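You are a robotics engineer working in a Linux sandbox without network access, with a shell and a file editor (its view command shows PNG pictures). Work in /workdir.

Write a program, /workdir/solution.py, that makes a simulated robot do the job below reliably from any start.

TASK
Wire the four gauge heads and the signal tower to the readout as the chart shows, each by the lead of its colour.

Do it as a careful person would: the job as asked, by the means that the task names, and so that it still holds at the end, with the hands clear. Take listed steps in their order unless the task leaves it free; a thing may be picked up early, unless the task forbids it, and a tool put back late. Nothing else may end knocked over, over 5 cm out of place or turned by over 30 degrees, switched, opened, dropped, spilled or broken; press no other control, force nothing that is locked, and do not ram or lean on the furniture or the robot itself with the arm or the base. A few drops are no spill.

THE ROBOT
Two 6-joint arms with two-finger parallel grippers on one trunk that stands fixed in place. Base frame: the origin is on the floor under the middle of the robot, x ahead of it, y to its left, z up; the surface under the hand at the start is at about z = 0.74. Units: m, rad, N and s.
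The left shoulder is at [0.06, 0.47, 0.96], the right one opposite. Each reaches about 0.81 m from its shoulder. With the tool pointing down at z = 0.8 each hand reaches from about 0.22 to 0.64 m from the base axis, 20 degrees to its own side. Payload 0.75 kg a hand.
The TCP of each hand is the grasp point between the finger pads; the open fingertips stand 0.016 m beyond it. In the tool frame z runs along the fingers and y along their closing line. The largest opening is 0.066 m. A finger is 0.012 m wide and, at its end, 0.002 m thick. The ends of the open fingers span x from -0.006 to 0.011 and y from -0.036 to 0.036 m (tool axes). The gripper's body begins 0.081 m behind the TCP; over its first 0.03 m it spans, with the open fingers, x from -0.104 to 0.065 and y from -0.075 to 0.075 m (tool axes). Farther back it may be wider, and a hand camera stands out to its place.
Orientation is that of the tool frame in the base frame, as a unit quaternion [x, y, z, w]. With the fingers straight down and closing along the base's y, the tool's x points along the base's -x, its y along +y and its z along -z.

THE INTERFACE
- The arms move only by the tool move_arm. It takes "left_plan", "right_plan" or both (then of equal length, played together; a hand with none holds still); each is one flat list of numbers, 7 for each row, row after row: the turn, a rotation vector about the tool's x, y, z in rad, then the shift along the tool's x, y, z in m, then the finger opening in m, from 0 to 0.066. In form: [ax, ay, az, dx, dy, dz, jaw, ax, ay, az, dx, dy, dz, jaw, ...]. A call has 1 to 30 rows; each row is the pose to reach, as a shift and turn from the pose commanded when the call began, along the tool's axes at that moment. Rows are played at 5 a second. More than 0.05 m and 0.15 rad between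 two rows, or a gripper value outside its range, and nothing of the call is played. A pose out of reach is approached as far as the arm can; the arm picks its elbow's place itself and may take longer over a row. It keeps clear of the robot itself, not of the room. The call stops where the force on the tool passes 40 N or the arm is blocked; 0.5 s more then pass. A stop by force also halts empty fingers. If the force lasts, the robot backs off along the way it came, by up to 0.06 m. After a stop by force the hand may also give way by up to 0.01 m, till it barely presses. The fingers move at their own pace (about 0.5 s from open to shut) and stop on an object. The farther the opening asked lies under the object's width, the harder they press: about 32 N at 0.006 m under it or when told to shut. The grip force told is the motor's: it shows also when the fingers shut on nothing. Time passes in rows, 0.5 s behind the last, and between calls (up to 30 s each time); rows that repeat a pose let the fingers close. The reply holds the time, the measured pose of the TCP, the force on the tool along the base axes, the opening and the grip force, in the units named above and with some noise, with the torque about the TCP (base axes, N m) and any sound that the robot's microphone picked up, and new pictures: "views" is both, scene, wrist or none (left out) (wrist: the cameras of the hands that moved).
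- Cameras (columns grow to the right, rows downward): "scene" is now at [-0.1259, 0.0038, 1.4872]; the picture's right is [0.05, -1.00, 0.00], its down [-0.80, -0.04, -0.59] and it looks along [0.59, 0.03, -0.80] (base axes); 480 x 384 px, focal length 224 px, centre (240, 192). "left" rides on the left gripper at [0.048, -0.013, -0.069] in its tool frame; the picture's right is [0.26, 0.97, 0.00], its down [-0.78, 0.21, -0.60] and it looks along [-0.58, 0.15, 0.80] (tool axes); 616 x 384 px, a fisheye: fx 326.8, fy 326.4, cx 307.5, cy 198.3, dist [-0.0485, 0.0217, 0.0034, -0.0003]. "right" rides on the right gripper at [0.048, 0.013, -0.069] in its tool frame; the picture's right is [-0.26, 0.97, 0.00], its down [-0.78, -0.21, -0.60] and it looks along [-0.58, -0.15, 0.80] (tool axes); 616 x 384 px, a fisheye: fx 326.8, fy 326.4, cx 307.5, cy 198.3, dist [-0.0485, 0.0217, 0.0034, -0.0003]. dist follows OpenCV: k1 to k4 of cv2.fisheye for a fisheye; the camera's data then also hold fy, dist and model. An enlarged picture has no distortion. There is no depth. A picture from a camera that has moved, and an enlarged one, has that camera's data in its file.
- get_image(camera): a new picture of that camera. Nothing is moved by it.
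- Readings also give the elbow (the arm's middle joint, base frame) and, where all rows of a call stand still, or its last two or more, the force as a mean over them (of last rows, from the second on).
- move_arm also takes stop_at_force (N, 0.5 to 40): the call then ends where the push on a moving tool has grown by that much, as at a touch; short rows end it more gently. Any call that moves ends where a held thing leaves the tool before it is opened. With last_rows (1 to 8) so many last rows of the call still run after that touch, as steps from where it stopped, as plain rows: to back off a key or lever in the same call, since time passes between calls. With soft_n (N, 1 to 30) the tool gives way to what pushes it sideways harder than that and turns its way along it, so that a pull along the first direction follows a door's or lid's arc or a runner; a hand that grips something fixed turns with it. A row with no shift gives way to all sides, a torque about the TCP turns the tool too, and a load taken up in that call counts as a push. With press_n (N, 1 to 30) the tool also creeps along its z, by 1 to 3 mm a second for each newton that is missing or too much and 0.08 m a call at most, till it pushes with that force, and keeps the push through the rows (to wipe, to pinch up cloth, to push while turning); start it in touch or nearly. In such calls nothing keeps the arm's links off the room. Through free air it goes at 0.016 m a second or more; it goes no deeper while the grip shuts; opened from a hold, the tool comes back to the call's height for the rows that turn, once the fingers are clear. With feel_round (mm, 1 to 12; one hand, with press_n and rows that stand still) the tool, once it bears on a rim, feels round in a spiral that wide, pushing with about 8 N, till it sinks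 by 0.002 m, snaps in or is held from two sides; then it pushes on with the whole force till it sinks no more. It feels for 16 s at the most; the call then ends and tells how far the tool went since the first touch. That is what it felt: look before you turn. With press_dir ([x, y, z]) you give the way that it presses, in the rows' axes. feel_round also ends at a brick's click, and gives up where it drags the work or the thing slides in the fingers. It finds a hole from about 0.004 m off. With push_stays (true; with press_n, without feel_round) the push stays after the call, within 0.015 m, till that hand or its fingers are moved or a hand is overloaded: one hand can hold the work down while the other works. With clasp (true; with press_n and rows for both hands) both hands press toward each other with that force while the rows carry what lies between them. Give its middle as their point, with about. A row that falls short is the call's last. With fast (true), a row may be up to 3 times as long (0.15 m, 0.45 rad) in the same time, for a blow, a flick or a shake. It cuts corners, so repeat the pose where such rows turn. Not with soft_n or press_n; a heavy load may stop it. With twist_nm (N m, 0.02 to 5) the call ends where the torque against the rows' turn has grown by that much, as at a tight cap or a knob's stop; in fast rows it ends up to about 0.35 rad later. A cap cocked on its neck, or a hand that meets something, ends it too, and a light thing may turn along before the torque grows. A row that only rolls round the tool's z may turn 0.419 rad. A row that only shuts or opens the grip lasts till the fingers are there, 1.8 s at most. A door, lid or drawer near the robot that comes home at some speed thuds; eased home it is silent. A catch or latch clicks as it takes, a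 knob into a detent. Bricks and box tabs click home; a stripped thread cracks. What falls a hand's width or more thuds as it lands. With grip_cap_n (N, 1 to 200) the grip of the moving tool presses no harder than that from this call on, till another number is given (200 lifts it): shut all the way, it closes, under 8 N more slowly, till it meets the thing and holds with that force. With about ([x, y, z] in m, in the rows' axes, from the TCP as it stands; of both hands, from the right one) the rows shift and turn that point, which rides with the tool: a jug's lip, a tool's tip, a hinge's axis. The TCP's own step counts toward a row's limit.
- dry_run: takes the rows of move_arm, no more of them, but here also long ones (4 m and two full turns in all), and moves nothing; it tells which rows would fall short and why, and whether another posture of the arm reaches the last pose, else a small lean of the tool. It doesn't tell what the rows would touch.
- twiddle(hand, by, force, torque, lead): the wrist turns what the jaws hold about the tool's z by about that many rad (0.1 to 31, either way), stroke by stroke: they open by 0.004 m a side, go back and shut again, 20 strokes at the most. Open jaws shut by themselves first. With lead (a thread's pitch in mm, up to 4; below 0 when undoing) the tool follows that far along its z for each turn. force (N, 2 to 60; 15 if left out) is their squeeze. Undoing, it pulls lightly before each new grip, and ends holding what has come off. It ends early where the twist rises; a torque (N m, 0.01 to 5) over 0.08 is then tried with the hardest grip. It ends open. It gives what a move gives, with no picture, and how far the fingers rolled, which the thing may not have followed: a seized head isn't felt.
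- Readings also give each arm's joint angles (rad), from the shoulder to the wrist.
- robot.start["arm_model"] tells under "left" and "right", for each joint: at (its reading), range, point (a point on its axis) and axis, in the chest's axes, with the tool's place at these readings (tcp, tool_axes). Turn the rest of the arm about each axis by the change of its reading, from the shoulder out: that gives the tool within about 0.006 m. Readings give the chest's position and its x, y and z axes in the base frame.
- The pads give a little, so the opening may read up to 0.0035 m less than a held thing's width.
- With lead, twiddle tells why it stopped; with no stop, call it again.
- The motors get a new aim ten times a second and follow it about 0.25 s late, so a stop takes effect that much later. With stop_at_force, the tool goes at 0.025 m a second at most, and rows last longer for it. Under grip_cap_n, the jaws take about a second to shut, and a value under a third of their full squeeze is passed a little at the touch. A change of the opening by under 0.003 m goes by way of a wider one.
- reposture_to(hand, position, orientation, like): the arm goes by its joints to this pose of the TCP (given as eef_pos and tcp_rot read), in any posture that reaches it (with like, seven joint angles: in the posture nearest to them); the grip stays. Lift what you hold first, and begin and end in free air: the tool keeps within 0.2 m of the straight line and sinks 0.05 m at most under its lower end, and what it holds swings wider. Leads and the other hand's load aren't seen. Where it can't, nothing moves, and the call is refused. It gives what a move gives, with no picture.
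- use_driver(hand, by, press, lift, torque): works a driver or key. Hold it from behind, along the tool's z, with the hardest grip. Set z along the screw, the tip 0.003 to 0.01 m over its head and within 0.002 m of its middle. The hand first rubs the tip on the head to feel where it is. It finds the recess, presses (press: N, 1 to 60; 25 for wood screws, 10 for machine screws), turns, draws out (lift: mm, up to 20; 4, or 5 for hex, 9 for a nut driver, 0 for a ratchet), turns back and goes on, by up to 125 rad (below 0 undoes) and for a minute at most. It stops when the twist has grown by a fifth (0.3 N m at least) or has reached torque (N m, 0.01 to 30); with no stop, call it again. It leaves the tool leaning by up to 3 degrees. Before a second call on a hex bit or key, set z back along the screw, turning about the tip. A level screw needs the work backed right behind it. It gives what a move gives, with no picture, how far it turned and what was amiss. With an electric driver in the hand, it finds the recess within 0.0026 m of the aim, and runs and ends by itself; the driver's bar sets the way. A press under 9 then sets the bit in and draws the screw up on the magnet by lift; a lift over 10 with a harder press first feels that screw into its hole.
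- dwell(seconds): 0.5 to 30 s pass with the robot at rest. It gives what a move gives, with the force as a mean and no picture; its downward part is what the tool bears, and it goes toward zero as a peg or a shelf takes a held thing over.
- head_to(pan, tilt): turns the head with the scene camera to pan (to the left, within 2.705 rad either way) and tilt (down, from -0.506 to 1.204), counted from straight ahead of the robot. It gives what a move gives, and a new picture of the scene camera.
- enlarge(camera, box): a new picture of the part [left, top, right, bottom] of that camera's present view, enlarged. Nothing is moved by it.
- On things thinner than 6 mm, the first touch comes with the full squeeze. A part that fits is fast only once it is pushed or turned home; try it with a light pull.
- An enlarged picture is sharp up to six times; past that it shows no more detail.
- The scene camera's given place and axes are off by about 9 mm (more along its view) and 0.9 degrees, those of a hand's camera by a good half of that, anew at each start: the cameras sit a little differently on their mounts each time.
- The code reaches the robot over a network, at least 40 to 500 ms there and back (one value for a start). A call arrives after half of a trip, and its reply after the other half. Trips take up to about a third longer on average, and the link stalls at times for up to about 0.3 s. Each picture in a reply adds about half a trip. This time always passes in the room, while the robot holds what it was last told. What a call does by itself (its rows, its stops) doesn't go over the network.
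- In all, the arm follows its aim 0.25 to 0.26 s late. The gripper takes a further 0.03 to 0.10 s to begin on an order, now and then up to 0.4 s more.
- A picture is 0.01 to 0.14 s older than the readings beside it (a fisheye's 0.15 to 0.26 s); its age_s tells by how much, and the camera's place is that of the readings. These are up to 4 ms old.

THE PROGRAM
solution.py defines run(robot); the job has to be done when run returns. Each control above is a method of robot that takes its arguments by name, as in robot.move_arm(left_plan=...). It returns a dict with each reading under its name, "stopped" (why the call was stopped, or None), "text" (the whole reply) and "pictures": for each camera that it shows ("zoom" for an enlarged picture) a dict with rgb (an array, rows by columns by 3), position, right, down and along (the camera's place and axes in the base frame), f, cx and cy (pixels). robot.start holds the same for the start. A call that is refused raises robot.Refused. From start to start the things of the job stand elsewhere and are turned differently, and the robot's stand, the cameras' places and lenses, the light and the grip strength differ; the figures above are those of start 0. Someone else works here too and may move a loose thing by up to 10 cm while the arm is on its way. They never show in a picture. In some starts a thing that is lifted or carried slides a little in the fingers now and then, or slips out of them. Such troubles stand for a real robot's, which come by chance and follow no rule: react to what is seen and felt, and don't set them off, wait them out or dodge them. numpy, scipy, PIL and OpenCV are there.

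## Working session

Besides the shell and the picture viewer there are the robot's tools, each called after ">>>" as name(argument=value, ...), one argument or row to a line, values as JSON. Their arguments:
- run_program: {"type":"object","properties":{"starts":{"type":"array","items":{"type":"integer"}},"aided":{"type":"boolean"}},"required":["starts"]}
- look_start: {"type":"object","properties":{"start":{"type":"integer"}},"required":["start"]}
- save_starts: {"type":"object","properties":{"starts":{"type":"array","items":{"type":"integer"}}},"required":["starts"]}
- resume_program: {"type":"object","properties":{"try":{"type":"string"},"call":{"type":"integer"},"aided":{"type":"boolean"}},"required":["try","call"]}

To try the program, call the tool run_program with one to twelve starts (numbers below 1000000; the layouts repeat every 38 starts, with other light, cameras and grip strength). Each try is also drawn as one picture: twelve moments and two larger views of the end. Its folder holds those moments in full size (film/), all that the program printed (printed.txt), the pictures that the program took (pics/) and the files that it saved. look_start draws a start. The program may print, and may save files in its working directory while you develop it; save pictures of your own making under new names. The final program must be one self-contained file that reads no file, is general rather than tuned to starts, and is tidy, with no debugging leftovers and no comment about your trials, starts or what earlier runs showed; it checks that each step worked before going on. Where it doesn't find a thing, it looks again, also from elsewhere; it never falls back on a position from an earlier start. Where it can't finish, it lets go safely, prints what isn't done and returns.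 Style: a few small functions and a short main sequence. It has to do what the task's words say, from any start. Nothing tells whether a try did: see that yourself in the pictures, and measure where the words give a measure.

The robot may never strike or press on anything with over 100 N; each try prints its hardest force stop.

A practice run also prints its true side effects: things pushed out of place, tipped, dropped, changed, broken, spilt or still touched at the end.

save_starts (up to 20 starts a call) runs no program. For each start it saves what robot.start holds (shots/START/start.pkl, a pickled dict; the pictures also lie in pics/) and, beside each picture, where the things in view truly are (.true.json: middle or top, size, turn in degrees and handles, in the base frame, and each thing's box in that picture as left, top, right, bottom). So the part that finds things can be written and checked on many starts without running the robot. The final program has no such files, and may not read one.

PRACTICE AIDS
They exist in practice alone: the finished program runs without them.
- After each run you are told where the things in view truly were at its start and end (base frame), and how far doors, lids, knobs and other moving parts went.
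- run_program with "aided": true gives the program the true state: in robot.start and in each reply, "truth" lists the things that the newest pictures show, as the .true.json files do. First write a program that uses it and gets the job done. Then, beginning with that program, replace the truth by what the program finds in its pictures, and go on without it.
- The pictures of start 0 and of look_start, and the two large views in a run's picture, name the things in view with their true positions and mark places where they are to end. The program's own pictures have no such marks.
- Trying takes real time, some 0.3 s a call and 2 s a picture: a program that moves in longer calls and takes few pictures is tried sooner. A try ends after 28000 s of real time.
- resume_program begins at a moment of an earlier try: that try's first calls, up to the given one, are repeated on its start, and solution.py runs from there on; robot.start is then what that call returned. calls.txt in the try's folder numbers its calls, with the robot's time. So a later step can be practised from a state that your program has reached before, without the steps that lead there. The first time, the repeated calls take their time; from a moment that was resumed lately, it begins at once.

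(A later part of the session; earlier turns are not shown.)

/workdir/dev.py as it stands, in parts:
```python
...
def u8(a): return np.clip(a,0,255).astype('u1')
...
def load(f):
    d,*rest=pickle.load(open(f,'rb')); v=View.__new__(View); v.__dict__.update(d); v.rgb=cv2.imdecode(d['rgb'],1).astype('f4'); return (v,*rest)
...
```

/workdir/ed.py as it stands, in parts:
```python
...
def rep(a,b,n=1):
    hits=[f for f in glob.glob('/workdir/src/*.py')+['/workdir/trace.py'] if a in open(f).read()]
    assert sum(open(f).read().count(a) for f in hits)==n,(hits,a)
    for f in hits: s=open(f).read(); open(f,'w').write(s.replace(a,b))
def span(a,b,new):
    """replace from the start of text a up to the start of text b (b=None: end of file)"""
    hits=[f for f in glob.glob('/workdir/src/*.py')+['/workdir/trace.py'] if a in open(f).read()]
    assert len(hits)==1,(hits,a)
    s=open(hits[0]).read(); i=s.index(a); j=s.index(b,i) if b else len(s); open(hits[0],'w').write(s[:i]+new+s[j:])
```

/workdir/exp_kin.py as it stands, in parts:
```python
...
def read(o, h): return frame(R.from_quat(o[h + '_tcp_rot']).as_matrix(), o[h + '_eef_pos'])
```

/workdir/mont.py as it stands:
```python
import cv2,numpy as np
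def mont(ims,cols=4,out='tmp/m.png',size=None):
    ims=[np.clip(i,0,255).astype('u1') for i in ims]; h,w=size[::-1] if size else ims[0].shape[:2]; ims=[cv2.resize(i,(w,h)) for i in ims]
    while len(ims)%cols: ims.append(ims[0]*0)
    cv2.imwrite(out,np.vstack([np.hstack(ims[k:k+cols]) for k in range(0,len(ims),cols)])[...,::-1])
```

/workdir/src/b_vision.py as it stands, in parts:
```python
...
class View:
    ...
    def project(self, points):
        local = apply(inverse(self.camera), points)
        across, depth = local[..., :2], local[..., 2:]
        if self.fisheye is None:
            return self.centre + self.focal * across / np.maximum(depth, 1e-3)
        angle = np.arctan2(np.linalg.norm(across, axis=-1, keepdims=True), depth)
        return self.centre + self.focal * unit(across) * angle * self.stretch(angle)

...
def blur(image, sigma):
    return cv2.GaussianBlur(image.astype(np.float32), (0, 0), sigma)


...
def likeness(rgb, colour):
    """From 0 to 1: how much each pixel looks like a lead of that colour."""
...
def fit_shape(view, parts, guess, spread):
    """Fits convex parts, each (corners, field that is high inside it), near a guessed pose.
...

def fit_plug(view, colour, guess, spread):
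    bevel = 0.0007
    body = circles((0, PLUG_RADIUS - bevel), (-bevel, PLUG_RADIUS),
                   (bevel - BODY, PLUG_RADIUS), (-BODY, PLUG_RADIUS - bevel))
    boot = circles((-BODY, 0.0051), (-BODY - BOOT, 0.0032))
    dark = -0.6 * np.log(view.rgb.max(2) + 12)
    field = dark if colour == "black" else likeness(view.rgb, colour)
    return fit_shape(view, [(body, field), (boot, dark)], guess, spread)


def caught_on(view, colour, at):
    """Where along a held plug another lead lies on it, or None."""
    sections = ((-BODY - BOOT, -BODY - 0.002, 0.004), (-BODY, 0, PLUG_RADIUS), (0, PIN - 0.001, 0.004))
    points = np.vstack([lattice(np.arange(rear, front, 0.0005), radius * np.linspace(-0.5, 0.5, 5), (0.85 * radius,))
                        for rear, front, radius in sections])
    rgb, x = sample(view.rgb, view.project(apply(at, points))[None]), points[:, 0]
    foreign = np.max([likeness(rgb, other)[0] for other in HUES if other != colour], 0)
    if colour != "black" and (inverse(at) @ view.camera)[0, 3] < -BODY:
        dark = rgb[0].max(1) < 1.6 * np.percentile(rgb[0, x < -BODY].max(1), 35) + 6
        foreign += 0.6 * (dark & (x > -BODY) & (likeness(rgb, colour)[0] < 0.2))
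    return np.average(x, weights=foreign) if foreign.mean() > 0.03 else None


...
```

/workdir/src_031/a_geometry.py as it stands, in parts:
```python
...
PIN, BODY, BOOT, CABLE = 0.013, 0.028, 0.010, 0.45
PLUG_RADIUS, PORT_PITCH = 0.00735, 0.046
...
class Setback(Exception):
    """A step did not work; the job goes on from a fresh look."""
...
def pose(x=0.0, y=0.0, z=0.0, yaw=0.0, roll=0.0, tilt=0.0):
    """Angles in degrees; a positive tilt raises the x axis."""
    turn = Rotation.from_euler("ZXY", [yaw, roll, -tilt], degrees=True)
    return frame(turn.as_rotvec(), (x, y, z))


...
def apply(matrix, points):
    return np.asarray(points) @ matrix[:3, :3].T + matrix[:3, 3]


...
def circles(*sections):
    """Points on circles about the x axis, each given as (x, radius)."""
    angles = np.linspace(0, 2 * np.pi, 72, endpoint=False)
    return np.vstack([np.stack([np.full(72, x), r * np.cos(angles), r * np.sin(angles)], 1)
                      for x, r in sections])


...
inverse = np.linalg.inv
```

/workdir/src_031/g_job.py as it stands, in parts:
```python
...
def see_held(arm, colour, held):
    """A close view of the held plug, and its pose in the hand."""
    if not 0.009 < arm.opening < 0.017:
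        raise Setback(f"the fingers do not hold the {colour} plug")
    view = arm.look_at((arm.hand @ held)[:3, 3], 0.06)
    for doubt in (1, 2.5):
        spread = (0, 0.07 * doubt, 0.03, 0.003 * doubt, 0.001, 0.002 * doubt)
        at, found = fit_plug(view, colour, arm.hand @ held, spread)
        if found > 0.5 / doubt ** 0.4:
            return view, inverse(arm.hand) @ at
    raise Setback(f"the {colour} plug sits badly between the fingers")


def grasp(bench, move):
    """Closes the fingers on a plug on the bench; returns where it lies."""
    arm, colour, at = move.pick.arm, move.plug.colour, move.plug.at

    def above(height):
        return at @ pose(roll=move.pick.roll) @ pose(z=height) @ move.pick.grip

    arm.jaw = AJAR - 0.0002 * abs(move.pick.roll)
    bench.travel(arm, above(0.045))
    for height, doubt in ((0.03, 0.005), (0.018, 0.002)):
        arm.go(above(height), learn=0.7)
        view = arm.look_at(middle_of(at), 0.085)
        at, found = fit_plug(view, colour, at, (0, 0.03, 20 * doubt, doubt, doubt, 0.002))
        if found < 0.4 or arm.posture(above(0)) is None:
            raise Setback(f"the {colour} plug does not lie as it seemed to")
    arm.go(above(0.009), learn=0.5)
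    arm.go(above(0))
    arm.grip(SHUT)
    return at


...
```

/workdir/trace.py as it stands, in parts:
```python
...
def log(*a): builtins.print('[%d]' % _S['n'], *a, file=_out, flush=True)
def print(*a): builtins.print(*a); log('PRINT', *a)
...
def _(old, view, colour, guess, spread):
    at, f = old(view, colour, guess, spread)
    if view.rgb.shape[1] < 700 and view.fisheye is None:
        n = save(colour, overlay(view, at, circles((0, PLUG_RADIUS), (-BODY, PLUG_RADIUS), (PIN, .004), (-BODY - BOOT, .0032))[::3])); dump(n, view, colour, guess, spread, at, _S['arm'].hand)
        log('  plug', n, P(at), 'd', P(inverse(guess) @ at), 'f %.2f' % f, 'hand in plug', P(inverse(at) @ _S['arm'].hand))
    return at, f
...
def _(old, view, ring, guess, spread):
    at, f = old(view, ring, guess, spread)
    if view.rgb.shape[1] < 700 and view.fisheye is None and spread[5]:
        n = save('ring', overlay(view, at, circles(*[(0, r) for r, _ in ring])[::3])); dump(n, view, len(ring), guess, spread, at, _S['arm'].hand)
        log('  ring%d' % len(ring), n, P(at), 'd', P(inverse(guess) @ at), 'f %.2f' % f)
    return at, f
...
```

```bash
cd /workdir && cat src/h_room.py src/i_main.py trace.py build.sh
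```

```text
# ---------------------------------------------------------------- moving a head out of the way

MOST_SHIFT, MOST_TURN = 0.043, np.radians(24)      # how far from its place a head may be left
FAR = 2.4                                          # how many times as far it may go for a while
TIP, SWINGS = 0.14, np.radians([7.5, 15, 22.5, 30, 37.5])
HANDLE_GRIPS = [(tilt / 30, pose(tilt=tilt) @ pose(-0.005, 0, -0.01)) for tilt in (0, 12, 24, 36, 45)]


@dataclass(eq=False)
class Walk:
    """A head goes through poses in steps: each tips it on one foot and swings it by an angle."""
    cost: float
    head: Socket
    steps: list
    poses: list

    @property
    def to(self):
        return self.poses[-1]


def handle_of(head):
    """Where the fingers take a head: by its lamp, or by the arm on its post."""
    return pose(0.045, 0, 0.104) if head.shape == TOWER else pose(0.05, 0, 0.08)


def tipping_force(head):
    return 4.2 if head.shape == TOWER else 6


def outward(foot):
    return unit((foot - HEAD_MIDDLE) * (1, 1, 0))


def swung(foot, angle, tip=0.0):
    """A head's motion in its own frame when it is tipped on a foot and swung round it."""
    return frame((0, 0, angle), foot) @ frame(tip * np.cross((0, 0, 1), outward(foot))) @ frame(place=-foot)


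def straying(head, at):
    """The share of the allowed shift or turn that a head has used up at this pose."""
    change = inverse(head.origin) @ at
    return max(np.linalg.norm(apply(change, HEAD_MIDDLE) - HEAD_MIDDLE) / MOST_SHIFT,
               abs(np.radians(yaw_of(change))) / MOST_TURN)


def body_of(head):
    """Points on a head's housing, on its plug if that is in, and on the hand that holds it."""
    depth, half, top = head.shape[0][1]
    return np.vstack([lattice(np.linspace(0, depth, 7), np.linspace(-half, half, 7), (-0.02, top - 0.003)),
                      apply(handle_of(head) @ HANDLE_GRIPS[0][1], hand_points(0.04)), PLUG_POINTS * head.done])


def others_than(bench, head):
    return [box for box in bench.obstacles() if box[0] is not head.at]


def misplacement(bench, head, at):
    """How bad a pose is for a head: far from its place or its port, close to a loose plug or on a lead."""
    housing = [(at, *head.shape[0])]
    port = next(port for port in bench.ports if port.colour == head.colour)
    total = np.interp(straying(head, at), (0, 0.7, 1, 1.15, FAR), (0, 0.5, 2.5, 9, 12))
    total += sum(1.5 * ramp(clearance(apply(plug.at, PLUG_POINTS), housing), 0.03, 0.01) for plug in bench.plugs)
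    for colour in filter(bench.empty, bench.courses):
        total += np.interp(clearance(bench.courses[colour], housing), (-0.008, -0.001, 0.005, 0.012), (25, 3, 0.7, 0))
    return total + 15 * ramp(distance(at @ pose(-0.05), port.at @ pose(-0.05)) / CABLE, 0.74, 0.9) ** 2


def cramp(bench, head, moved):
    """What it costs to plug in at a head, with some of the heads moved."""
    if head.done:
        return 0
    hold = cheapest(socket_holds(bench.arms, moved.get(head, head.at), bench.obstacles(moved)))
    return 2 * hold.cost if hold else 30


def walks(bench, head, leeway):
    """The poses that a head can get to without meeting anything, each by the fewest steps."""
    body, (depth, half, _) = body_of(head), head.shape[0][1]
    boxes = others_than(bench, head) + [(s.at, *LEAD_SHAPE) for s in bench.sockets if s.done and s is not head]
    boxes = [box for box in boxes if clearance(apply(head.at, body), [box]) < 0.15]
    feet = lattice((0.005, depth - 0.005), (0.005 - half, half - 0.005), (TABLE_Z - SOCKET_Z,))
    steps = [(foot, way * angle) for foot in feet for way in (-1, 1) for angle in SWINGS]
    tipped, upright = (np.array([swung(*step, tip) for step in steps]) for tip in (TIP, 0))
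    limit, found, seen = max(leeway, straying(head, head.at)) + 0.6, [Walk(0, head, [], [head.at])], set()
    for walk in found:
        moves = walk.to @ tipped
        rooms = clearance(body @ moves[:, :3, :3].swapaxes(1, 2) + moves[:, None, :3, 3], [PLATFORM, *boxes])
        for k in np.flatnonzero(np.minimum.accumulate(rooms.reshape(-1, len(SWINGS)), 1) > 0.003):
            to = walk.to @ upright[k]
            cell = (*np.round(apply(to, HEAD_MIDDLE) / (0.008 * limit - 0.004)), round(yaw_of(to)))
            if cell not in seen and straying(head, to) < limit:
                seen.add(cell)
                poses = [*walk.poses, walk.to @ swung(steps[k][0], 0, TIP), moves[k], to]
                found.append(Walk(walk.cost + 0.15, head, [*walk.steps, steps[k]], poses))
    before = misplacement(bench, head, head.at)
    for walk in found[1:]:
        if straying(head, walk.to) < leeway:
            walk.cost += 1.5 + misplacement(bench, head, walk.to) - before
            yield walk


def handle_holds(bench, walk):
    """How an arm can hold and tip a head all along its walk; the round lamp may be taken from the side."""
    head, handle = walk.head, handle_of(walk.head)
    way = [inverse(head.at @ handle) @ at @ handle for at in walk.poses[::-1]]
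    grips = [(cost + abs(yaw) / 100, pose(yaw=yaw) @ grip) for cost, grip in HANDLE_GRIPS
             for yaw in ((0, -30, 30) if head.shape == TOWER else (0,))]
    pushes = [((at @ handle)[:3, 3], tipping_force(head) * at[:3, :3] @ outward(foot))
              for at, (foot, _) in zip(walk.poses[::3], walk.steps)]
    for hold in holds(bench.arms, grips, head.at @ handle, [*way, pose(z=0.055)], (0,), others_than(bench, head), 0.05):
        hold.cost += sum(6 * ramp(hold.arm.torque(*push), 3.2, 4.2) for push in pushes)
        yield hold


def choose_walk(bench, troubled):
    """The first walk of the plan that helps a head most, or None.

    A plan moves one or two heads a little, or one so far that it has to be put back later.
    """
    near = sorted((head for head in bench.heads if distance(head.at, troubled.at) < 0.19),
                  key=lambda head: head is not troubled)
    walkers = [head for head in near if head.shape != LOW_HEAD and head.patience > 0]
    short = [walk for head in walkers for walk in walks(bench, head, 1)]
    long = [walk for head in walkers if head.patience > 3 for walk in walks(bench, head, FAR)]
    pairs = [(a, b) for a, b in itertools.combinations(short, 2) if a.head is not b.head]
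    plans = [(walk,) for walk in short + long] + random.Random(0).sample(pairs, min(len(pairs), 8000))
    best, least = None, sum(cramp(bench, head, {}) for head in near)
    for plan in sorted(plans, key=lambda plan: sum(walk.cost for walk in plan)):
        total = sum(walk.cost for walk in plan)
        for head in near:
            total += cramp(bench, head, {walk.head: walk.to for walk in plan}) if total < least else 0
        for walk in plan:
            total += next((hold.cost for hold in handle_holds(bench, walk)), np.inf) if total < least else 0
        if total < least:
            best, least = plan[-1], total
    return best


def swing(arm, head, foot, angle):
    """Tips the held head on one foot, swings it round that foot and sets it down."""
    at, grip, force = head.at, inverse(head.at) @ arm.hand, tipping_force(head)

    def lead(stages, force):
        hands = [at @ swung(foot, *stage) @ grip for stage in stages]
        way = (at @ swung(foot, stages[-1][0]))[:3, :3] @ outward(foot)
        arm.follow(hands, push=force * (way + (0, 0, 0.6)))
        return (hands[-1] - arm.hand)[:3, 3] @ way

    stages = [(0, TIP / 3), (0, 2 * TIP / 3), (0, TIP)]
    while lead(stages, force) > 0.004:
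        stages, force = stages[-2:], force + 1.2
        if force > 12:
            raise Setback("a head in the way does not tip")
    for angles in np.array_split(np.linspace(0, angle, 7)[1:], 2):
        lead([(part, TIP) for part in angles], force)
    lead([(angle, 2 * TIP / 3), (angle, TIP / 3), (angle, 0)], 0.6 * force)
    lead([(angle, 0)], 0)
    head.at = pose(*(arm.hand @ inverse(grip))[:2, 3], SOCKET_Z, yaw_of(arm.hand @ inverse(grip)))
    if distance(head.at, at @ swung(foot, angle)) > 0.012:
        raise Setback("a head in the way did not follow the hand")


def walk_head(bench, walk, hold):
    arm, hand, head = hold.arm, hold.at @ hold.grip, walk.head
    arm.jaw = WIDE
    bench.travel(arm, pose(z=0.055) @ hand)
    for height in (0.04, 0.025, 0.012, 0):
        arm.go(pose(z=height) @ hand, learn=0.7)
    arm.grip(SHUT)
    head.lost = True
    if arm.opening < 0.0155:
        raise Setback("the fingers missed the head in the way")
    for foot, angle in walk.steps:
        swing(arm, head, foot, angle)
    head.lost = False


def make_room(bench):
    """Moves one head that blocks a socket or stands on a lead, or puts one back; False if none has to."""
    for head in bench.heads:
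        if misplacement(bench, head, head.at) + cramp(bench, head, {}) > 3.5 and (walk := choose_walk(bench, head)):
            hold = cheapest(handle_holds(bench, walk))
            walk.head.patience -= 1
            try:
                walk_head(bench, walk, hold)
            except Setback as setback:
                print(f"Looking again: {setback}.")
            withdraw(bench, hold.arm)
            return True
    return False


# ---------------------------------------------------------------- the job

MOST_STEPS = 50


def move_plug(bench):
    """Makes the next move of the first lead that has one; a lead that keeps failing waits till last."""
    for colour in sorted(lead_order(bench), key=lambda colour: bench.failures(colour) // PATIENCE):
        search_plugs(bench, colour)
        if move := choose_move(bench, colour):
            carry_out(bench, move)
            return True
    return False


def wire(bench):
    """One step at a time, each after a fresh look; a lead that is begun is finished before a head is moved."""
    for _ in range(MOST_STEPS):
        bench.survey()
        search_heads(bench)
        begun = any(len(bench.empty(colour)) == 1 for colour in COLOURS)
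        if not any(step(bench) for step in ((move_plug, make_room) if begun else (make_room, move_plug))):
            return


def report(bench):
    for colour in COLOURS:
        count = sum(socket.done for socket in bench.sockets if socket.colour == colour)
        if count < 2:
            print(f"Not done: the {colour} lead is plugged in at {count} of its 2 ends.")


def run(robot):
    bench = Bench(robot)
    for _ in range(3):
        try:
            if not any(socket.colour for socket in bench.sockets):
                read_station(bench)
            wire(bench)
            break
        except (Setback, robot.Refused) as setback:
            print(f"Beginning anew: {setback}.")
            for arm in bench.arms:
                withdraw(bench, arm)
    report(bench)


# ================================================================ DEV TRACE (not in the final file)
import pickle, time, traceback, builtins
np.set_printoptions(precision=1, suppress=True, linewidth=200)
_out = open('out.txt', 'w'); _S = {'n': 0, 'img': 0, 't': time.time(), 'last': {}}
def log(*a): builtins.print('[%d]' % _S['n'], *a, file=_out, flush=True)
def print(*a): builtins.print(*a); log('PRINT', *a)
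def P(m):
    y, r, t = Rotation.from_matrix(m[:3, :3]).as_euler('ZXY', degrees=True)
    return '(%.1f %.1f %.1f y%.1f r%.1f t%.1f)' % (*m[:3, 3] * 1e3, y, r, -t)
def SH(s): return 'tower' if s.shape == TOWER else 'low' if s.shape == LOW_HEAD else 'tall'
def save(name, rgb):
    _S['img'] += 1; f = 'v%03d_%s.jpg' % (_S['img'], name)
    cv2.imwrite(f, np.clip(rgb, 0, 255).astype('u1')[..., ::-1], [cv2.IMWRITE_JPEG_QUALITY, 92]); return f
def dump(f, view, *rest):
    d = dict(view.__dict__); d['rgb'] = cv2.imencode('.jpg', np.clip(view.rgb, 0, 255).astype('u1'), [cv2.IMWRITE_JPEG_QUALITY, 97, cv2.IMWRITE_JPEG_SAMPLING_FACTOR, cv2.IMWRITE_JPEG_SAMPLING_FACTOR_444])[1]
    pickle.dump((d, *rest), open(f[:-4] + '.pkl', 'wb'))
def overlay(view, at, pts):
    im = np.clip(view.rgb, 0, 255).astype('u1').copy()
    for p in np.clip(view.project(apply(at, pts)), -1e4, 1e4): cv2.circle(im, tuple(int(x * 8) for x in p), 9, (255, 0, 255), -1, cv2.LINE_AA, 3)
    return im
def wrap(owner, name):
    def deco(f):
        old = owner[name] if isinstance(owner, dict) else getattr(owner, name)
        new = lambda *a, **k: f(old, *a, **k)
        owner.__setitem__(name, new) if isinstance(owner, dict) else setattr(owner, name, new)
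    return deco
G = globals(); NOCATCH = False
class Proxy:
    def __init__(s, r): s.r = r; s.start = r.start; s.Refused = r.Refused
    def __getattr__(s, n):
        def call(**k):
            try: o = getattr(s.r, n)(**k)
            except s.r.Refused as e: log('REFUSED', n, e); raise
            _S['n'] += 1; _S['last'].update(o)
            extra = [l for l in o.get('text', '').split('\n') if l and not l.startswith(('left_', 'right_', 'left joints', 'right joints', 'chest', 'head pan', 'time', 'stops so far'))]
            if extra and n not in ('enlarge', 'get_image', 'reposture_to', 'head_to') or 'heard' in o.get('text', ''): log('TEXT', n, extra)
            return o
        return call
@wrap(G, 'fit_plug')
def _(old, view, colour, guess, spread):
    at, f = old(view, colour, guess, spread)
    if view.rgb.shape[1] < 700 and view.fisheye is None:
        n = save(colour, overlay(view, at, circles((0, PLUG_RADIUS), (-BODY, PLUG_RADIUS), (PIN, .004), (-BODY - BOOT, .0032))[::3])); dump(n, view, colour, guess, spread, at, _S['arm'].hand)
        log('  plug', n, P(at), 'd', P(inverse(guess) @ at), 'f %.2f' % f, 'hand in plug', P(inverse(at) @ _S['arm'].hand))
    return at, f
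@wrap(G, 'fit_ring')
def _(old, view, ring, guess, spread):
    at, f = old(view, ring, guess, spread)
    if view.rgb.shape[1] < 700 and view.fisheye is None and spread[5]:
        n = save('ring', overlay(view, at, circles(*[(0, r) for r, _ in ring])[::3])); dump(n, view, len(ring), guess, spread, at, _S['arm'].hand)
        log('  ring%d' % len(ring), n, P(at), 'd', P(inverse(guess) @ at), 'f %.2f' % f)
    return at, f
@wrap(Arm, 'follow')
def _(old, arm, path, learn=0.0, push=(0, 0, 0)):
    _S['arm'] = arm; old(arm, path, learn, push)
    log('    go', arm.side[0], len(path), P(path[-1]), 'err', (arm.hand - path[-1])[:3, 3] * 1e3, 'F', _S['last'][arm.side + '_force'], arm.opening, 'push %.0f' % np.linalg.norm(push[:2]) if any(push) else '')
@wrap(Bench, 'photograph')
def _(old, b, *a):
    v = old(b, *a); _S['view'] = v; _S['bench'] = b; return v
def state(b): return {'sockets': [(s.at.copy(), len(s.ring), (s.label, s.word), s.shape, s.colour, s.done) for s in b.sockets], 'errors': [a.errors for a in b.arms], 'mounts': [a.mount for a in b.arms], 'cam': b.camera_error}
@wrap(G, 'read_station')
def _(old, b):
    try: old(b)
    finally: dump(save('station', _S['view'].rgb), _S['view'], state(b))
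    log('SOCKETS', [(s.colour, SH(s), P(s.at)) for s in sorted(b.sockets, key=lambda s: -s.at[1, 3])])
    log('CAL cam', np.degrees(b.camera_error[:3]), b.camera_error[3:] * 1e3, *[(np.degrees(a.errors[:6]), a.errors[6:9] * 1e3, np.degrees(a.errors[9:]), a.mount[:3, 3] * 1e3) for a in b.arms])
@wrap(G, 'adjust')
def _(old, b, sightings):
    old(b, sightings)
    log('  adjust', ' '.join('%d:%.2f' % (len(m), np.degrees(max(np.linalg.norm(unit(apply(inverse(a.camera_at(q)), s.at[:3, 3])) - r) for r, s in m))) for a, q, m in sightings))
@wrap(Bench, 'survey')
def _(old, b):
    old(b); v = _S['view']; im = np.clip(v.rgb, 0, 255).astype('u1').copy()
    for p in b.plugs: cv2.arrowedLine(im, *[tuple(map(int, x)) for x in v.project(apply(p.at, [(-BODY, 0, 0), (PIN, 0, 0)]))], (255, 0, 255), 1, cv2.LINE_AA)
    for s in b.sockets: cv2.line(im, *[tuple(map(int, x)) for x in v.project(apply(s.at, [(-.04, 0, 0), (0, 0, 0)]))], (0, 255, 255) if s.done else (255, 128, 0), 1, cv2.LINE_AA)
    n = save('survey', im); dump(n, v, state(b)); log('SURVEY', n, 'done', sum(s.done for s in b.sockets), 'plugs', len(b.plugs), 't %.0f' % (time.time() - _S['t']))
@wrap(G, 'find_sockets')
def _(old, view):
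    r = old(view)
    if view.rgb.shape[1] < 700: n = save('search', view.rgb); dump(n, view); log('  search', n, [(len(s.ring), SH(s), P(s.at)) for s in r])
    return r
@wrap(G, 'assign_colours')
def _(old, b, chart):
    log('CHART', list(chart)); old(b, chart)
@wrap(G, 'carry_out')
def _(old, b, m):
    log('MOVE', m.pick.arm.side, m.plug.colour, P(m.pick.at), 'grip', P(m.pick.grip), m.action.__name__, P(m.place.at), 'costs %.1f %.1f %.1f tangle %.2f' % (m.cost, m.pick.cost, m.place.cost, tangle(m.plug))); return old(b, m)
@wrap(G, 'caught_on')
def _(old, *a):
    r = old(*a)
    if r is not None: log('  CAUGHT', '%.0f' % (r * 1e3))
    return None if NOCATCH else r
@wrap(G, 'enter')
def _(old, m, held, nudge):
    r = old(m, held, nudge); log('  ENTER', r, P(inverse(m.socket.at) @ m.place.arm.hand @ held)); return r
@wrap(G, 'push_home')
def _(old, m, held):
    arm, socket = m.place.arm, m.socket; n = _S['n']
    try: return old(m, held)
    finally: log('  HOME', socket.colour, len(socket.ring), arm.side, P(inverse(socket.at) @ arm.hand @ held), arm.clicked, _S['n'] - n, _S['last'][arm.side + '_force'])
@wrap(G, 'walk_head')
def _(old, b, w, hold):
    log('SHOVE', w.head.colour, P(w.head.at), '->', P(w.to), len(w.steps), 'steps', P(hold.grip), 'trouble', *['%s %.1f+%.1f>%.1f' % (h.colour, misplacement(b, h, h.at), cramp(b, h, {}), cramp(b, h, {w.head: w.to})) for h in b.heads], '%.1f' % w.cost); old(b, w, hold)
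@wrap(G, 'swing')
def _(old, arm, head, foot, angle):
    want = head.at @ swung(foot, angle)
    try: old(arm, head, foot, angle)
    finally: log('  SWING', foot[:2] * 1e3, '%.0f' % np.degrees(angle), P(head.at), 'off', P(inverse(want) @ head.at))
@wrap(G, 'search_heads')
def _(old, b):
    old(b)
    if any(h.origin is not None and straying(h, h.at) > 0.25 for h in b.heads): log('HEADS', *['%s %s %.2f;' % (h.colour, P(h.at), straying(h, h.at)) for h in b.heads if straying(h, h.at) > 0.25])
@wrap(G, 'run')
def _(old, robot):
    pickle.dump(robot.start, open('start.pkl', 'wb'))
    try: old(Proxy(robot))
    except Exception as e: print('CRASH', repr(e)); log(traceback.format_exc())
    log('END t %.0f' % (time.time() - _S['t']), _S['last'].get('time_s'))
#!/bin/bash
cd /workdir; if [ "$1" = final ]; then cat src/*.py > solution.py; else cat src/*.py trace.py > solution.py; fi; python3 -m py_compile solution.py; wc -l solution.py
```

```bash
cd /workdir && cat t42.py; echo ------; cat dev.py; echo -----; cat ed.py; free -m; df -h . | tail -1
```

```text
from t41 import *
fit=variant(sys.argv[1]); ims=[]; bad=0
for f in fs:
    v,c,g,s,at,hand=load(f); out=[fit(v,g@pose(-.02,tilt=dt)@pose(.02+dx),sp(d)) for dx,dt,d in ((0,0,1),(0,0,2.5),(.002,8,2.5),(-.002,-8,2.5))]
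    tips=np.array([apply(inverse(at)@a,(PIN,0,0)) for a,_ in out])*1e3; F=np.array([x for _,x in out]); k=F.argmax()
    e=np.linalg.norm(tips-tips[k],axis=1); o=np.linalg.norm(tips[k]-(13,0,0))
    if e[0]>1.5 or o>1.8:
        print(f[5:-10],e.round(1),F.round(2),'old off %.1f'%o)
        im=u8(255*(v.rgb/255)**.6).copy()
        for a,col in zip((at,out[0][0],out[k][0]),((255,0,0),(255,0,255),(0,255,0))):
            for p in v.project(apply(a,circles((0,PLUG_RADIUS),(PIN,.004))[::4])): cv2.circle(im,tuple(int(x) for x in p),1,col,-1)
        x,y=v.project(at[:3,3]).astype(int); ims.append(im[y-90:y+170,x-120:x+140])
mont(ims[:12],6,size=(260,260))
------
import glob, pickle, time, sys
exec(''.join(open(f).read() for f in sorted(glob.glob('/workdir/src/*.py'))))
from mont import mont
np.set_printoptions(precision=3,suppress=True,linewidth=170)
def u8(a): return np.clip(a,0,255).astype('u1')
def g3(a): return np.dstack([u8(a*255)]*3)
def load(f):
    d,*rest=pickle.load(open(f,'rb')); v=View.__new__(View); v.__dict__.update(d); v.rgb=cv2.imdecode(d['rgb'],1).astype('f4'); return (v,*rest)
def bench_at(f):
    import os
    v,st=load(f)
    class R:
        start=pickle.load(open(os.path.dirname(f)+'/start.pkl','rb'))
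        def head_to(s,**k): return s.start
    b=Bench(R()); b.photograph=lambda *a: v
    S=sorted([Socket(x[0],(PORT_RING,HEAD_RING)[x[1]-1],x[2],x[3] if isinstance(x[3],list) else TOWER if x[-2]=='black' else shape_behind(v,x[0]),*x[-2:]) for x in st['sockets']],key=lambda s:-s.at[1,3])
    for s in S: s.label,s.word=s.label if isinstance(s.label,tuple) else (None,s.label)
    b.ports=[s for s in S if s.ring is PORT_RING]; b.heads=[s for s in S if s.ring is HEAD_RING]; b.align_ports(b.ports)
    for a,e,m in zip(b.arms,st['errors'],st['mounts']): a.errors,a.mount=e,m
    return b,v
def P(m):
    y, r, t = Rotation.from_matrix(m[:3, :3]).as_euler('ZXY', degrees=True)
    return '(%.0f %.0f %.0f y%.0f r%.0f t%.0f)' % (*m[:3, 3] * 1e3, y, r, -t)
def M(m): return m and ' '.join([m.pick.arm.side,m.plug.colour,P(m.pick.at),P(m.pick.grip),m.action.__name__,'%.1f'%m.cost,P(m.place.at)])
def station(s,kind='station'):
    fs=sorted(glob.glob('/workdir/runs/*_start%d/v*_%s.pkl'%(s,kind)),key=lambda f:(f.split('/')[-2],-int(f.split('/')[-1][1:4])))
    fs=[f for f in fs if f.split('/')[-2][:3]>='015']
    return bench_at(fs[-1])
def SH(s): return 'tower' if s.shape == TOWER else 'low' if s.shape == LOW_HEAD else 'tall'
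-----
import glob
def rep(a,b,n=1):
    hits=[f for f in glob.glob('/workdir/src/*.py')+['/workdir/trace.py'] if a in open(f).read()]
    assert sum(open(f).read().count(a) for f in hits)==n,(hits,a)
    for f in hits: s=open(f).read(); open(f,'w').write(s.replace(a,b))
def span(a,b,new):
    """replace from the start of text a up to the start of text b (b=None: end of file)"""
    hits=[f for f in glob.glob('/workdir/src/*.py')+['/workdir/trace.py'] if a in open(f).read()]
    assert len(hits)==1,(hits,a)
    s=open(hits[0]).read(); i=s.index(a); j=s.index(b,i) if b else len(s); open(hits[0],'w').write(s[:i]+new+s[j:])
               total        used        free      shared  buff/cache   available
Mem:            3984         404        3295          13         553        3580
Swap:              0           0           0
/dev/vda        252G   13G   69G  16% /
```

```bash
cd /workdir && cat t41.py; cat mock.py | head -60
```

```text
from dev import *
import re
fs=[]
for d in sorted(glob.glob('runs/02[89]*')+glob.glob('runs/03*')):
    L=open(d+'/out.txt').read().split('\n'); k=0
    for a,b in zip(L,L[1:]):
        m=re.search(r'plug (v\d+_black)',a)
        if m and 'ring2' in b and k<2: fs.append(d+'/'+m[1]+'.pkl'); k+=1
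bevel = 0.0007
body = circles((0, PLUG_RADIUS - bevel), (-bevel, PLUG_RADIUS),(bevel - BODY, PLUG_RADIUS), (-BODY, PLUG_RADIUS - bevel))
boot = circles((-BODY, 0.0051), (-BODY - BOOT, 0.0032))
pin = circles((0.006,.004),(PIN-.0012,.004),(PIN,.003))
def variant(name):
    def fit(view,guess,spread):
        dark = -0.6 * np.log(view.rgb.max(2) + 12)
        if name=='old': return fit_shape(view,[(body,dark),(boot,dark)],guess,spread)
        if name[0]=='h':
            g,sg,s0=map(float,name[1:].split('_')); l=np.log(view.rgb+12); un=(blur(l,s0)-blur(l,sg))*g
            return fit_shape(view,[(body,un),(boot,dark)],guess,spread)
        un=blur(np.log(view.rgb+12),1.0)*float(name[1:])
        if name[0]=='u': return fit_shape(view,[(body,un),(boot,dark)],guess,spread)
        if name[0]=='p': return fit_shape(view,[(body,un),(boot,dark),(pin,un)],guess,spread)
        if name[0]=='q': return fit_shape(view,[(body,dark),(boot,dark),(pin,un)],guess,spread)
    return fit
def sp(d): return (0, 0.07 * d, 0.03, 0.003 * d, 0.001, 0.002 * d)
if __name__=='__main__':
  print(len(fs))
  for name in sys.argv[1:]:
    fit=variant(name); R=[];ims=[];F=[]
    for f in fs:
        v,c,g,s,at,hand=load(f); out=[]
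        for dx,dt,d in ((0,0,1),(0,0,2.5),(.002,8,2.5),(-.002,-8,2.5)):
            out.append(fit(v,g@pose(-.02,tilt=dt)@pose(.02+dx),sp(d)))
        tips=np.array([apply(inverse(at)@a,(PIN,0,0)) for a,_ in out])*1e3
        R.append(np.linalg.norm(tips-np.median(tips,0),axis=1)); F.append([x for _,x in out])
        im=u8(255*(v.rgb/255)**.6).copy()
        for (a,_),col in zip(out,((255,0,255),(0,255,0),(255,255,0),(0,255,255))):
            for p in v.project(apply(a,circles((0,PLUG_RADIUS),(PIN,.004))[::4])): cv2.circle(im,tuple(int(x) for x in p),1,col,-1)
        ims.append(im)
    R=np.array(R); print(name,'>1.5mm',(R>1.5).sum(0),'>3',(R>3).sum(0),'median',np.median(R,0),'found',np.percentile(F,(2,10,50)))
    mont([ims[k] for k in np.argsort(-R.max(1))[:8]],4,out='tmp/%s.png'%name,size=(380,380))
# smoke test: runs solution.py against a perfect kinematic robot with canned vision
import sys,os,pickle,numpy as np,cv2
d=os.path.abspath(sys.argv[1]); os.makedirs('/workdir/tmp/mock',exist_ok=True); os.chdir('/workdir/tmp/mock'); os.system('rm -f v*')
src=open('/workdir/solution.py').read(); main,_,tr=src.partition('# ================================================================ DEV'); exec(main)
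dd,st=pickle.load(open([d+'/'+f for f in sorted(os.listdir(d)) if f.endswith('station.pkl')][0],'rb')); V=View.__new__(View); V.__dict__.update(dd); V.rgb=cv2.imdecode(dd['rgb'],1).astype('f4')
class R:
    Refused=KeyError; start=pickle.load(open(d+'/start.pkl','rb')); n=0; rows=0
    def __init__(s): s.k={h:Arm(s,h) for h in ('left','right')}; s.o=dict(s.start)
    def head_to(s,**k): return s.o
    def dwell(s,**k): return s.o
    def get_image(s,**k): return s.o
    def enlarge(s,camera,box): return {'text':'','pictures':{'zoom':s.start['pictures'][camera]}}
    def move_arm(s,**k):
        h=[n for n in k if n.endswith('plan')][0][:-5]; a=s.k[h]; rows=np.array(k[h+'_plan']).reshape(-1,7); prev=np.eye(4); assert len(rows)<=30; R.n+=1; R.rows+=len(rows)
        for r in rows:
            D=frame(r[:3],r[3:6]); assert distance(D,prev)<=.05 and np.linalg.norm(turn_of(inverse(prev)@D))<=.15; prev=D; a.angles=a.unchain(a.aim@D,a.angles)
        a.aim=a.aim@D; s.o={**s.o,h+'_eef_pos':a.aim[:3,3],h+'_tcp_rot':Rotation.from_matrix(a.aim[:3,:3]).as_quat(),h+'_joint angles':np.insert(a.angles,2,0),h+'_opening':max(r[6],.0134),'text':'heard: snap'}; return s.o
Bench.photograph=lambda *a: V
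def calibrate(b):
    b.camera_error=np.r_[turn_of(inverse(given_pose(b.overview))@V.camera),(inverse(given_pose(b.overview))@V.camera)[:3,3]]
    for a in b.arms: a.lags*=0
fit_plug=lambda v,c,g,s:(g,1); _fr=fit_ring; fit_ring=lambda v,r,g,s:_fr(v,r,g,s) if v is V else (g,1)
_sv=Bench.survey
def sv(b):
    done=[s.done for s in b.sockets]; _sv(b)
    for s,x in zip(b.sockets,done): s.done=x
    b.plugs=[p for c in COLOURS for p in b.loose(c)[:len(b.empty(c))]]
    if R.n>int(sys.argv[2]): b.plugs=[]
Bench.survey=sv; search_plugs=lambda b,c:None
exec('#'+tr); run(R()); print(R.n,R.rows)
```

```bash
cd /workdir && cat > tmp/e.py <<'EOF'
from ed import *
span('def fit_plug(view, colour, guess, spread):','def caught_on','''def fit_plug(view, colour, guess, spread, before_dark=False):
    """before_dark: dark things may lie behind it, so that a black plug shows only by its sharp edges."""
    bevel = 0.0007
    body = circles((0, PLUG_RADIUS - bevel), (-bevel, PLUG_RADIUS),
                   (bevel - BODY, PLUG_RADIUS), (-BODY, PLUG_RADIUS - bevel))
    boot = circles((-BODY, 0.0051), (-BODY - BOOT, 0.0032))
    light = np.log(view.rgb + 12)
    field = dark = -0.6 * light.max(2)
    if colour != "black":
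        field = likeness(view.rgb, colour)
    elif before_dark:
        field = 0.7 * (blur(light, 1.2) - blur(light, 10))
    return fit_shape(view, [(body, field), (boot, dark)], guess, spread)


def fit_held_plug(view, colour, guess):
    """The pose of a plug that may have slid or pivoted between the fingers, or None."""
    best, most = None, 0.25
    for tilt, doubt in ((0, 1), (0, 2.5), (10, 2.5), (-10, 2.5), (20, 2.5)):
        spread = (0, 0.07 * doubt, 0.03, 0.003 * doubt, 0.001, 0.002 * doubt)
        at, found = fit_plug(view, colour, guess @ pose(-0.02, tilt=tilt) @ pose(0.02), spread, True)
        if found - 0.1 * (doubt > 1) > most:
            best, most = at, found - 0.1 * (doubt > 1)
        if most > (0.7 if colour == "black" else 0.5):
            break
    return best


''')
span('    for doubt in (1, 2.5):\n        spread = (0, 0.07 * doubt, 0.03, 0.003 * doubt, 0.001, 0.002 * doubt)\n        at, found = fit_plug(view, colour, arm.hand','def grasp','''    at = fit_held_plug(view, colour, arm.hand @ held)
    if at is None:
        raise Setback(f"the {colour} plug sits badly between the fingers")
    return view, inverse(arm.hand) @ at


''')
rep('''def _(old, view, colour, guess, spread):
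    at, f = old(view, colour, guess, spread)''','''def _(old, view, colour, guess, spread, *a):
    at, f = old(view, colour, guess, spread, *a)''')
EOF
PYTHONPATH=. python3 tmp/e.py
cat > t43.py <<'EOF'
from dev import *
import re,collections
st=collections.defaultdict(list); ims=[]; _f=fit_plug; calls=[]
def fit_plug(*a):
    r=_f(*a); calls.append(r[1]); return r
rng=random.Random(1)
fs=[]
for d in sorted(glob.glob('runs/029*')+glob.glob('runs/031*')):
    L=open(d+'/out.txt').read().split('\n')
    for a in L:
        m=re.search(r'plug (v\d+_(\w+))\.jpg.* f ([\d.]+)',a)
        if m: fs.append((d+'/'+m[1]+'.pkl',m[2],float(m[3])))
for f,c,fo in fs:
    if c!='black' and fo>0.5: continue
    v,c,g,s,at,hand=load(f)
    if abs(s[1]-0.07)>1e-6: continue
    calls.clear(); a=fit_held_plug(v,c,g)
    off=99 if a is None else np.linalg.norm(apply(inverse(at)@a,(PIN,0,0))-(PIN,0,0))*1e3
    st[c].append((len(calls),calls[0],off))
    if off>1.8:
        print(f[5:],np.round(calls,2),'old %.2f off %.1f'%(fo,off))
        im=u8(255*(v.rgb/255)**.6).copy()
        for b,col in ((at,(255,0,0)),(a,(0,255,0))):
            if b is not None:
                for p in v.project(apply(b,circles((0,PLUG_RADIUS),(-BODY,PLUG_RADIUS),(PIN,.004))[::4])): cv2.circle(im,tuple(int(x) for x in p),1,col,-1)
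        cv2.putText(im,f[5:8]+f[14:-4],(3,15),0,.5,(255,255,0)); ims.append(im)
for c,x in st.items(): x=np.array(x); print(c,len(x),'calls',np.bincount(x[:,0].astype(int)),np.percentile(x[:,1],(2,10,50)),np.percentile(x[:,2],(50,90)))
mont(ims[:20],5,size=(330,330))
EOF
time python3 t43.py
```

```text
Traceback (most recent call last):
  File "/workdir/t43.py", line 19, in <module>
    st[c].append((len(calls),calls[0],off))
                             ~~~~~^^^
IndexError: list index out of range

real	0m0.648s
user	0m0.762s
sys	0m0.068s
```

View /workdir/tmp/m.png

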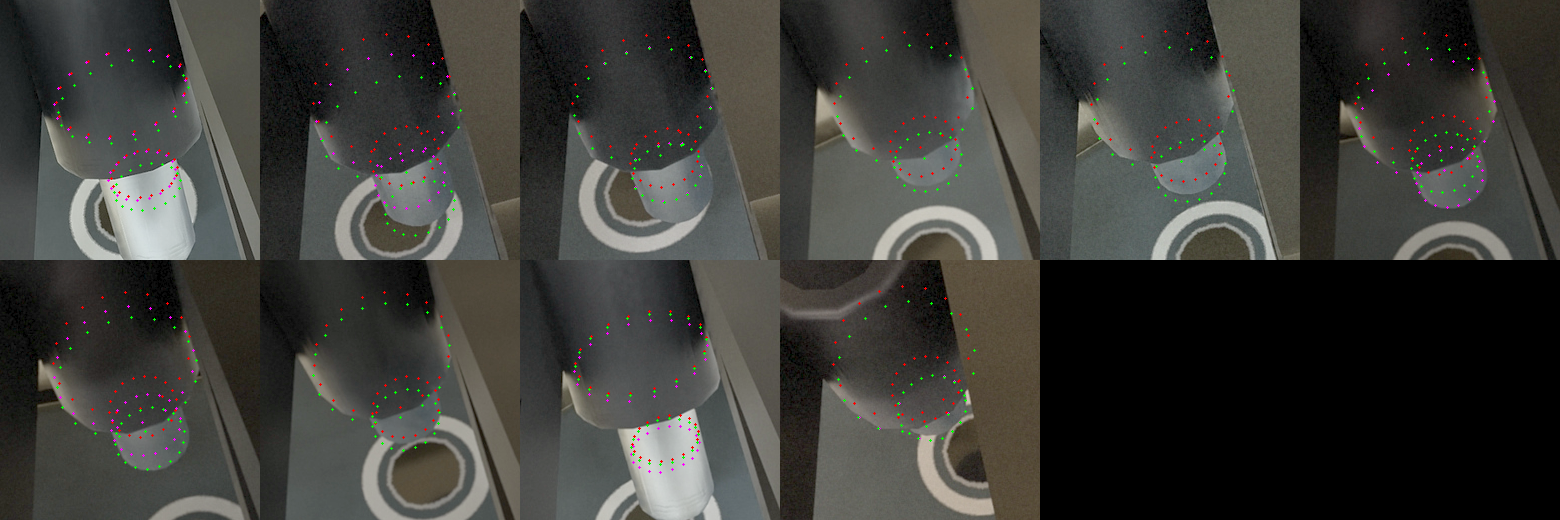

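```bash
cd /workdir && sed -i 's/^rng=random.Random(1)/import dev; dev.fit_plug=fit_plug/' t43.py && time python3 t43.py
```

```text
029_start29/v070_yellow.pkl [0.49 0.82] old 0.43 off 9.9
029_start34/v036_blue.pkl [0.27 0.52 0.59 0.4  0.6 ] old 0.27 off 13.4
029_start34/v112_black.pkl [0.68 0.68 0.69 0.58 0.7 ] old 0.62 off 4.2
029_start34/v113_black.pkl [0.66 0.67 0.73 0.58 0.78] old 0.63 off 7.6
029_start34/v115_black.pkl [0.73] old 0.61 off 2.3
029_start34/v117_black.pkl [0.72] old 0.61 off 3.1
029_start34/v119_black.pkl [0.71] old 0.61 off 3.2
029_start34/v121_black.pkl [0.7] old 0.63 off 2.2
029_start34/v123_black.pkl [0.74] old 0.64 off 3.4
029_start34/v125_black.pkl [0.74] old 0.63 off 3.0
029_start34/v127_black.pkl [0.75] old 0.67 off 3.4
029_start34/v129_black.pkl [0.72] old 0.62 off 2.7
029_start34/v133_black.pkl [0.69 0.69 0.69 0.6  0.78] old 0.64 off 2.6
029_start34/v140_black.pkl [0.64 0.6  0.73 0.63 0.73] old 0.60 off 3.3
029_start34/v149_black.pkl [0.82] old 0.66 off 2.1
029_start34/v151_black.pkl [0.8] old 0.66 off 3.2
029_start34/v153_black.pkl [0.77] old 0.67 off 2.3
029_start35/v194_blue.pkl [0.38 0.67] old 0.36 off 13.1
029_start36/v014_black.pkl [0.81] old 0.69 off 2.4
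029_start37/v008_black.pkl [0.83] old 0.69 off 2.9
029_start64/v122_blue.pkl [0.37 0.4  0.4  0.4  0.37] old 0.38 off 2.3
031_start102/v021_black.pkl [0.64 0.68 0.69 0.62 0.67] old 0.52 off 3.0
031_start102/v023_black.pkl [0.63 0.67 0.67 0.62 0.71] old 0.58 off 2.6
031_start102/v026_black.pkl [0.68 0.72 0.72 0.7  0.68] old 0.59 off 3.0
031_start102/v028_black.pkl [0.63 0.69 0.69 0.62 0.69] old 0.58 off 2.7
031_start102/v031_black.pkl [0.6  0.7  0.71 0.62 0.68] old 0.59 off 4.8
031_start102/v033_black.pkl [0.67 0.67 0.7  0.69 0.72] old 0.58 off 3.4
031_start102/v036_black.pkl [0.63 0.69 0.72 0.7  0.77] old 0.56 off 6.1
031_start102/v038_black.pkl [0.7] old 0.58 off 3.0
031_start54/v020_black.pkl [0.81] old 0.66 off 1.9
031_start57/v020_black.pkl [0.56 0.6  0.71 0.53 0.75] old 0.47 off 11.1
031_start57/v024_black.pkl [0.6  0.57 0.67 0.6  0.72] old 0.57 off 12.5
031_start70/v032_black.pkl [0.77] old 0.65 off 2.7
031_start84/v054_black.pkl [0.85] old 0.68 off 1.8
black 185 calls [  0 162   0   0   0  23] [0.63  0.681 0.799] [0.217 2.72 ]
yellow 1 calls [0 0 1] [0.486 0.486 0.486] [9.856 9.856]
red 3 calls [0 0 0 0 0 3] [0.33  0.344 0.417] [0.154 0.374]
blue 4 calls [0 0 1 0 0 3] [0.275 0.294 0.358] [ 7.663 13.274]
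green 2 calls [0 2] [0.514 0.515 0.517] [0.69  0.986]
real	0m36.254s
user	0m32.778s
sys	0m3.957s
```

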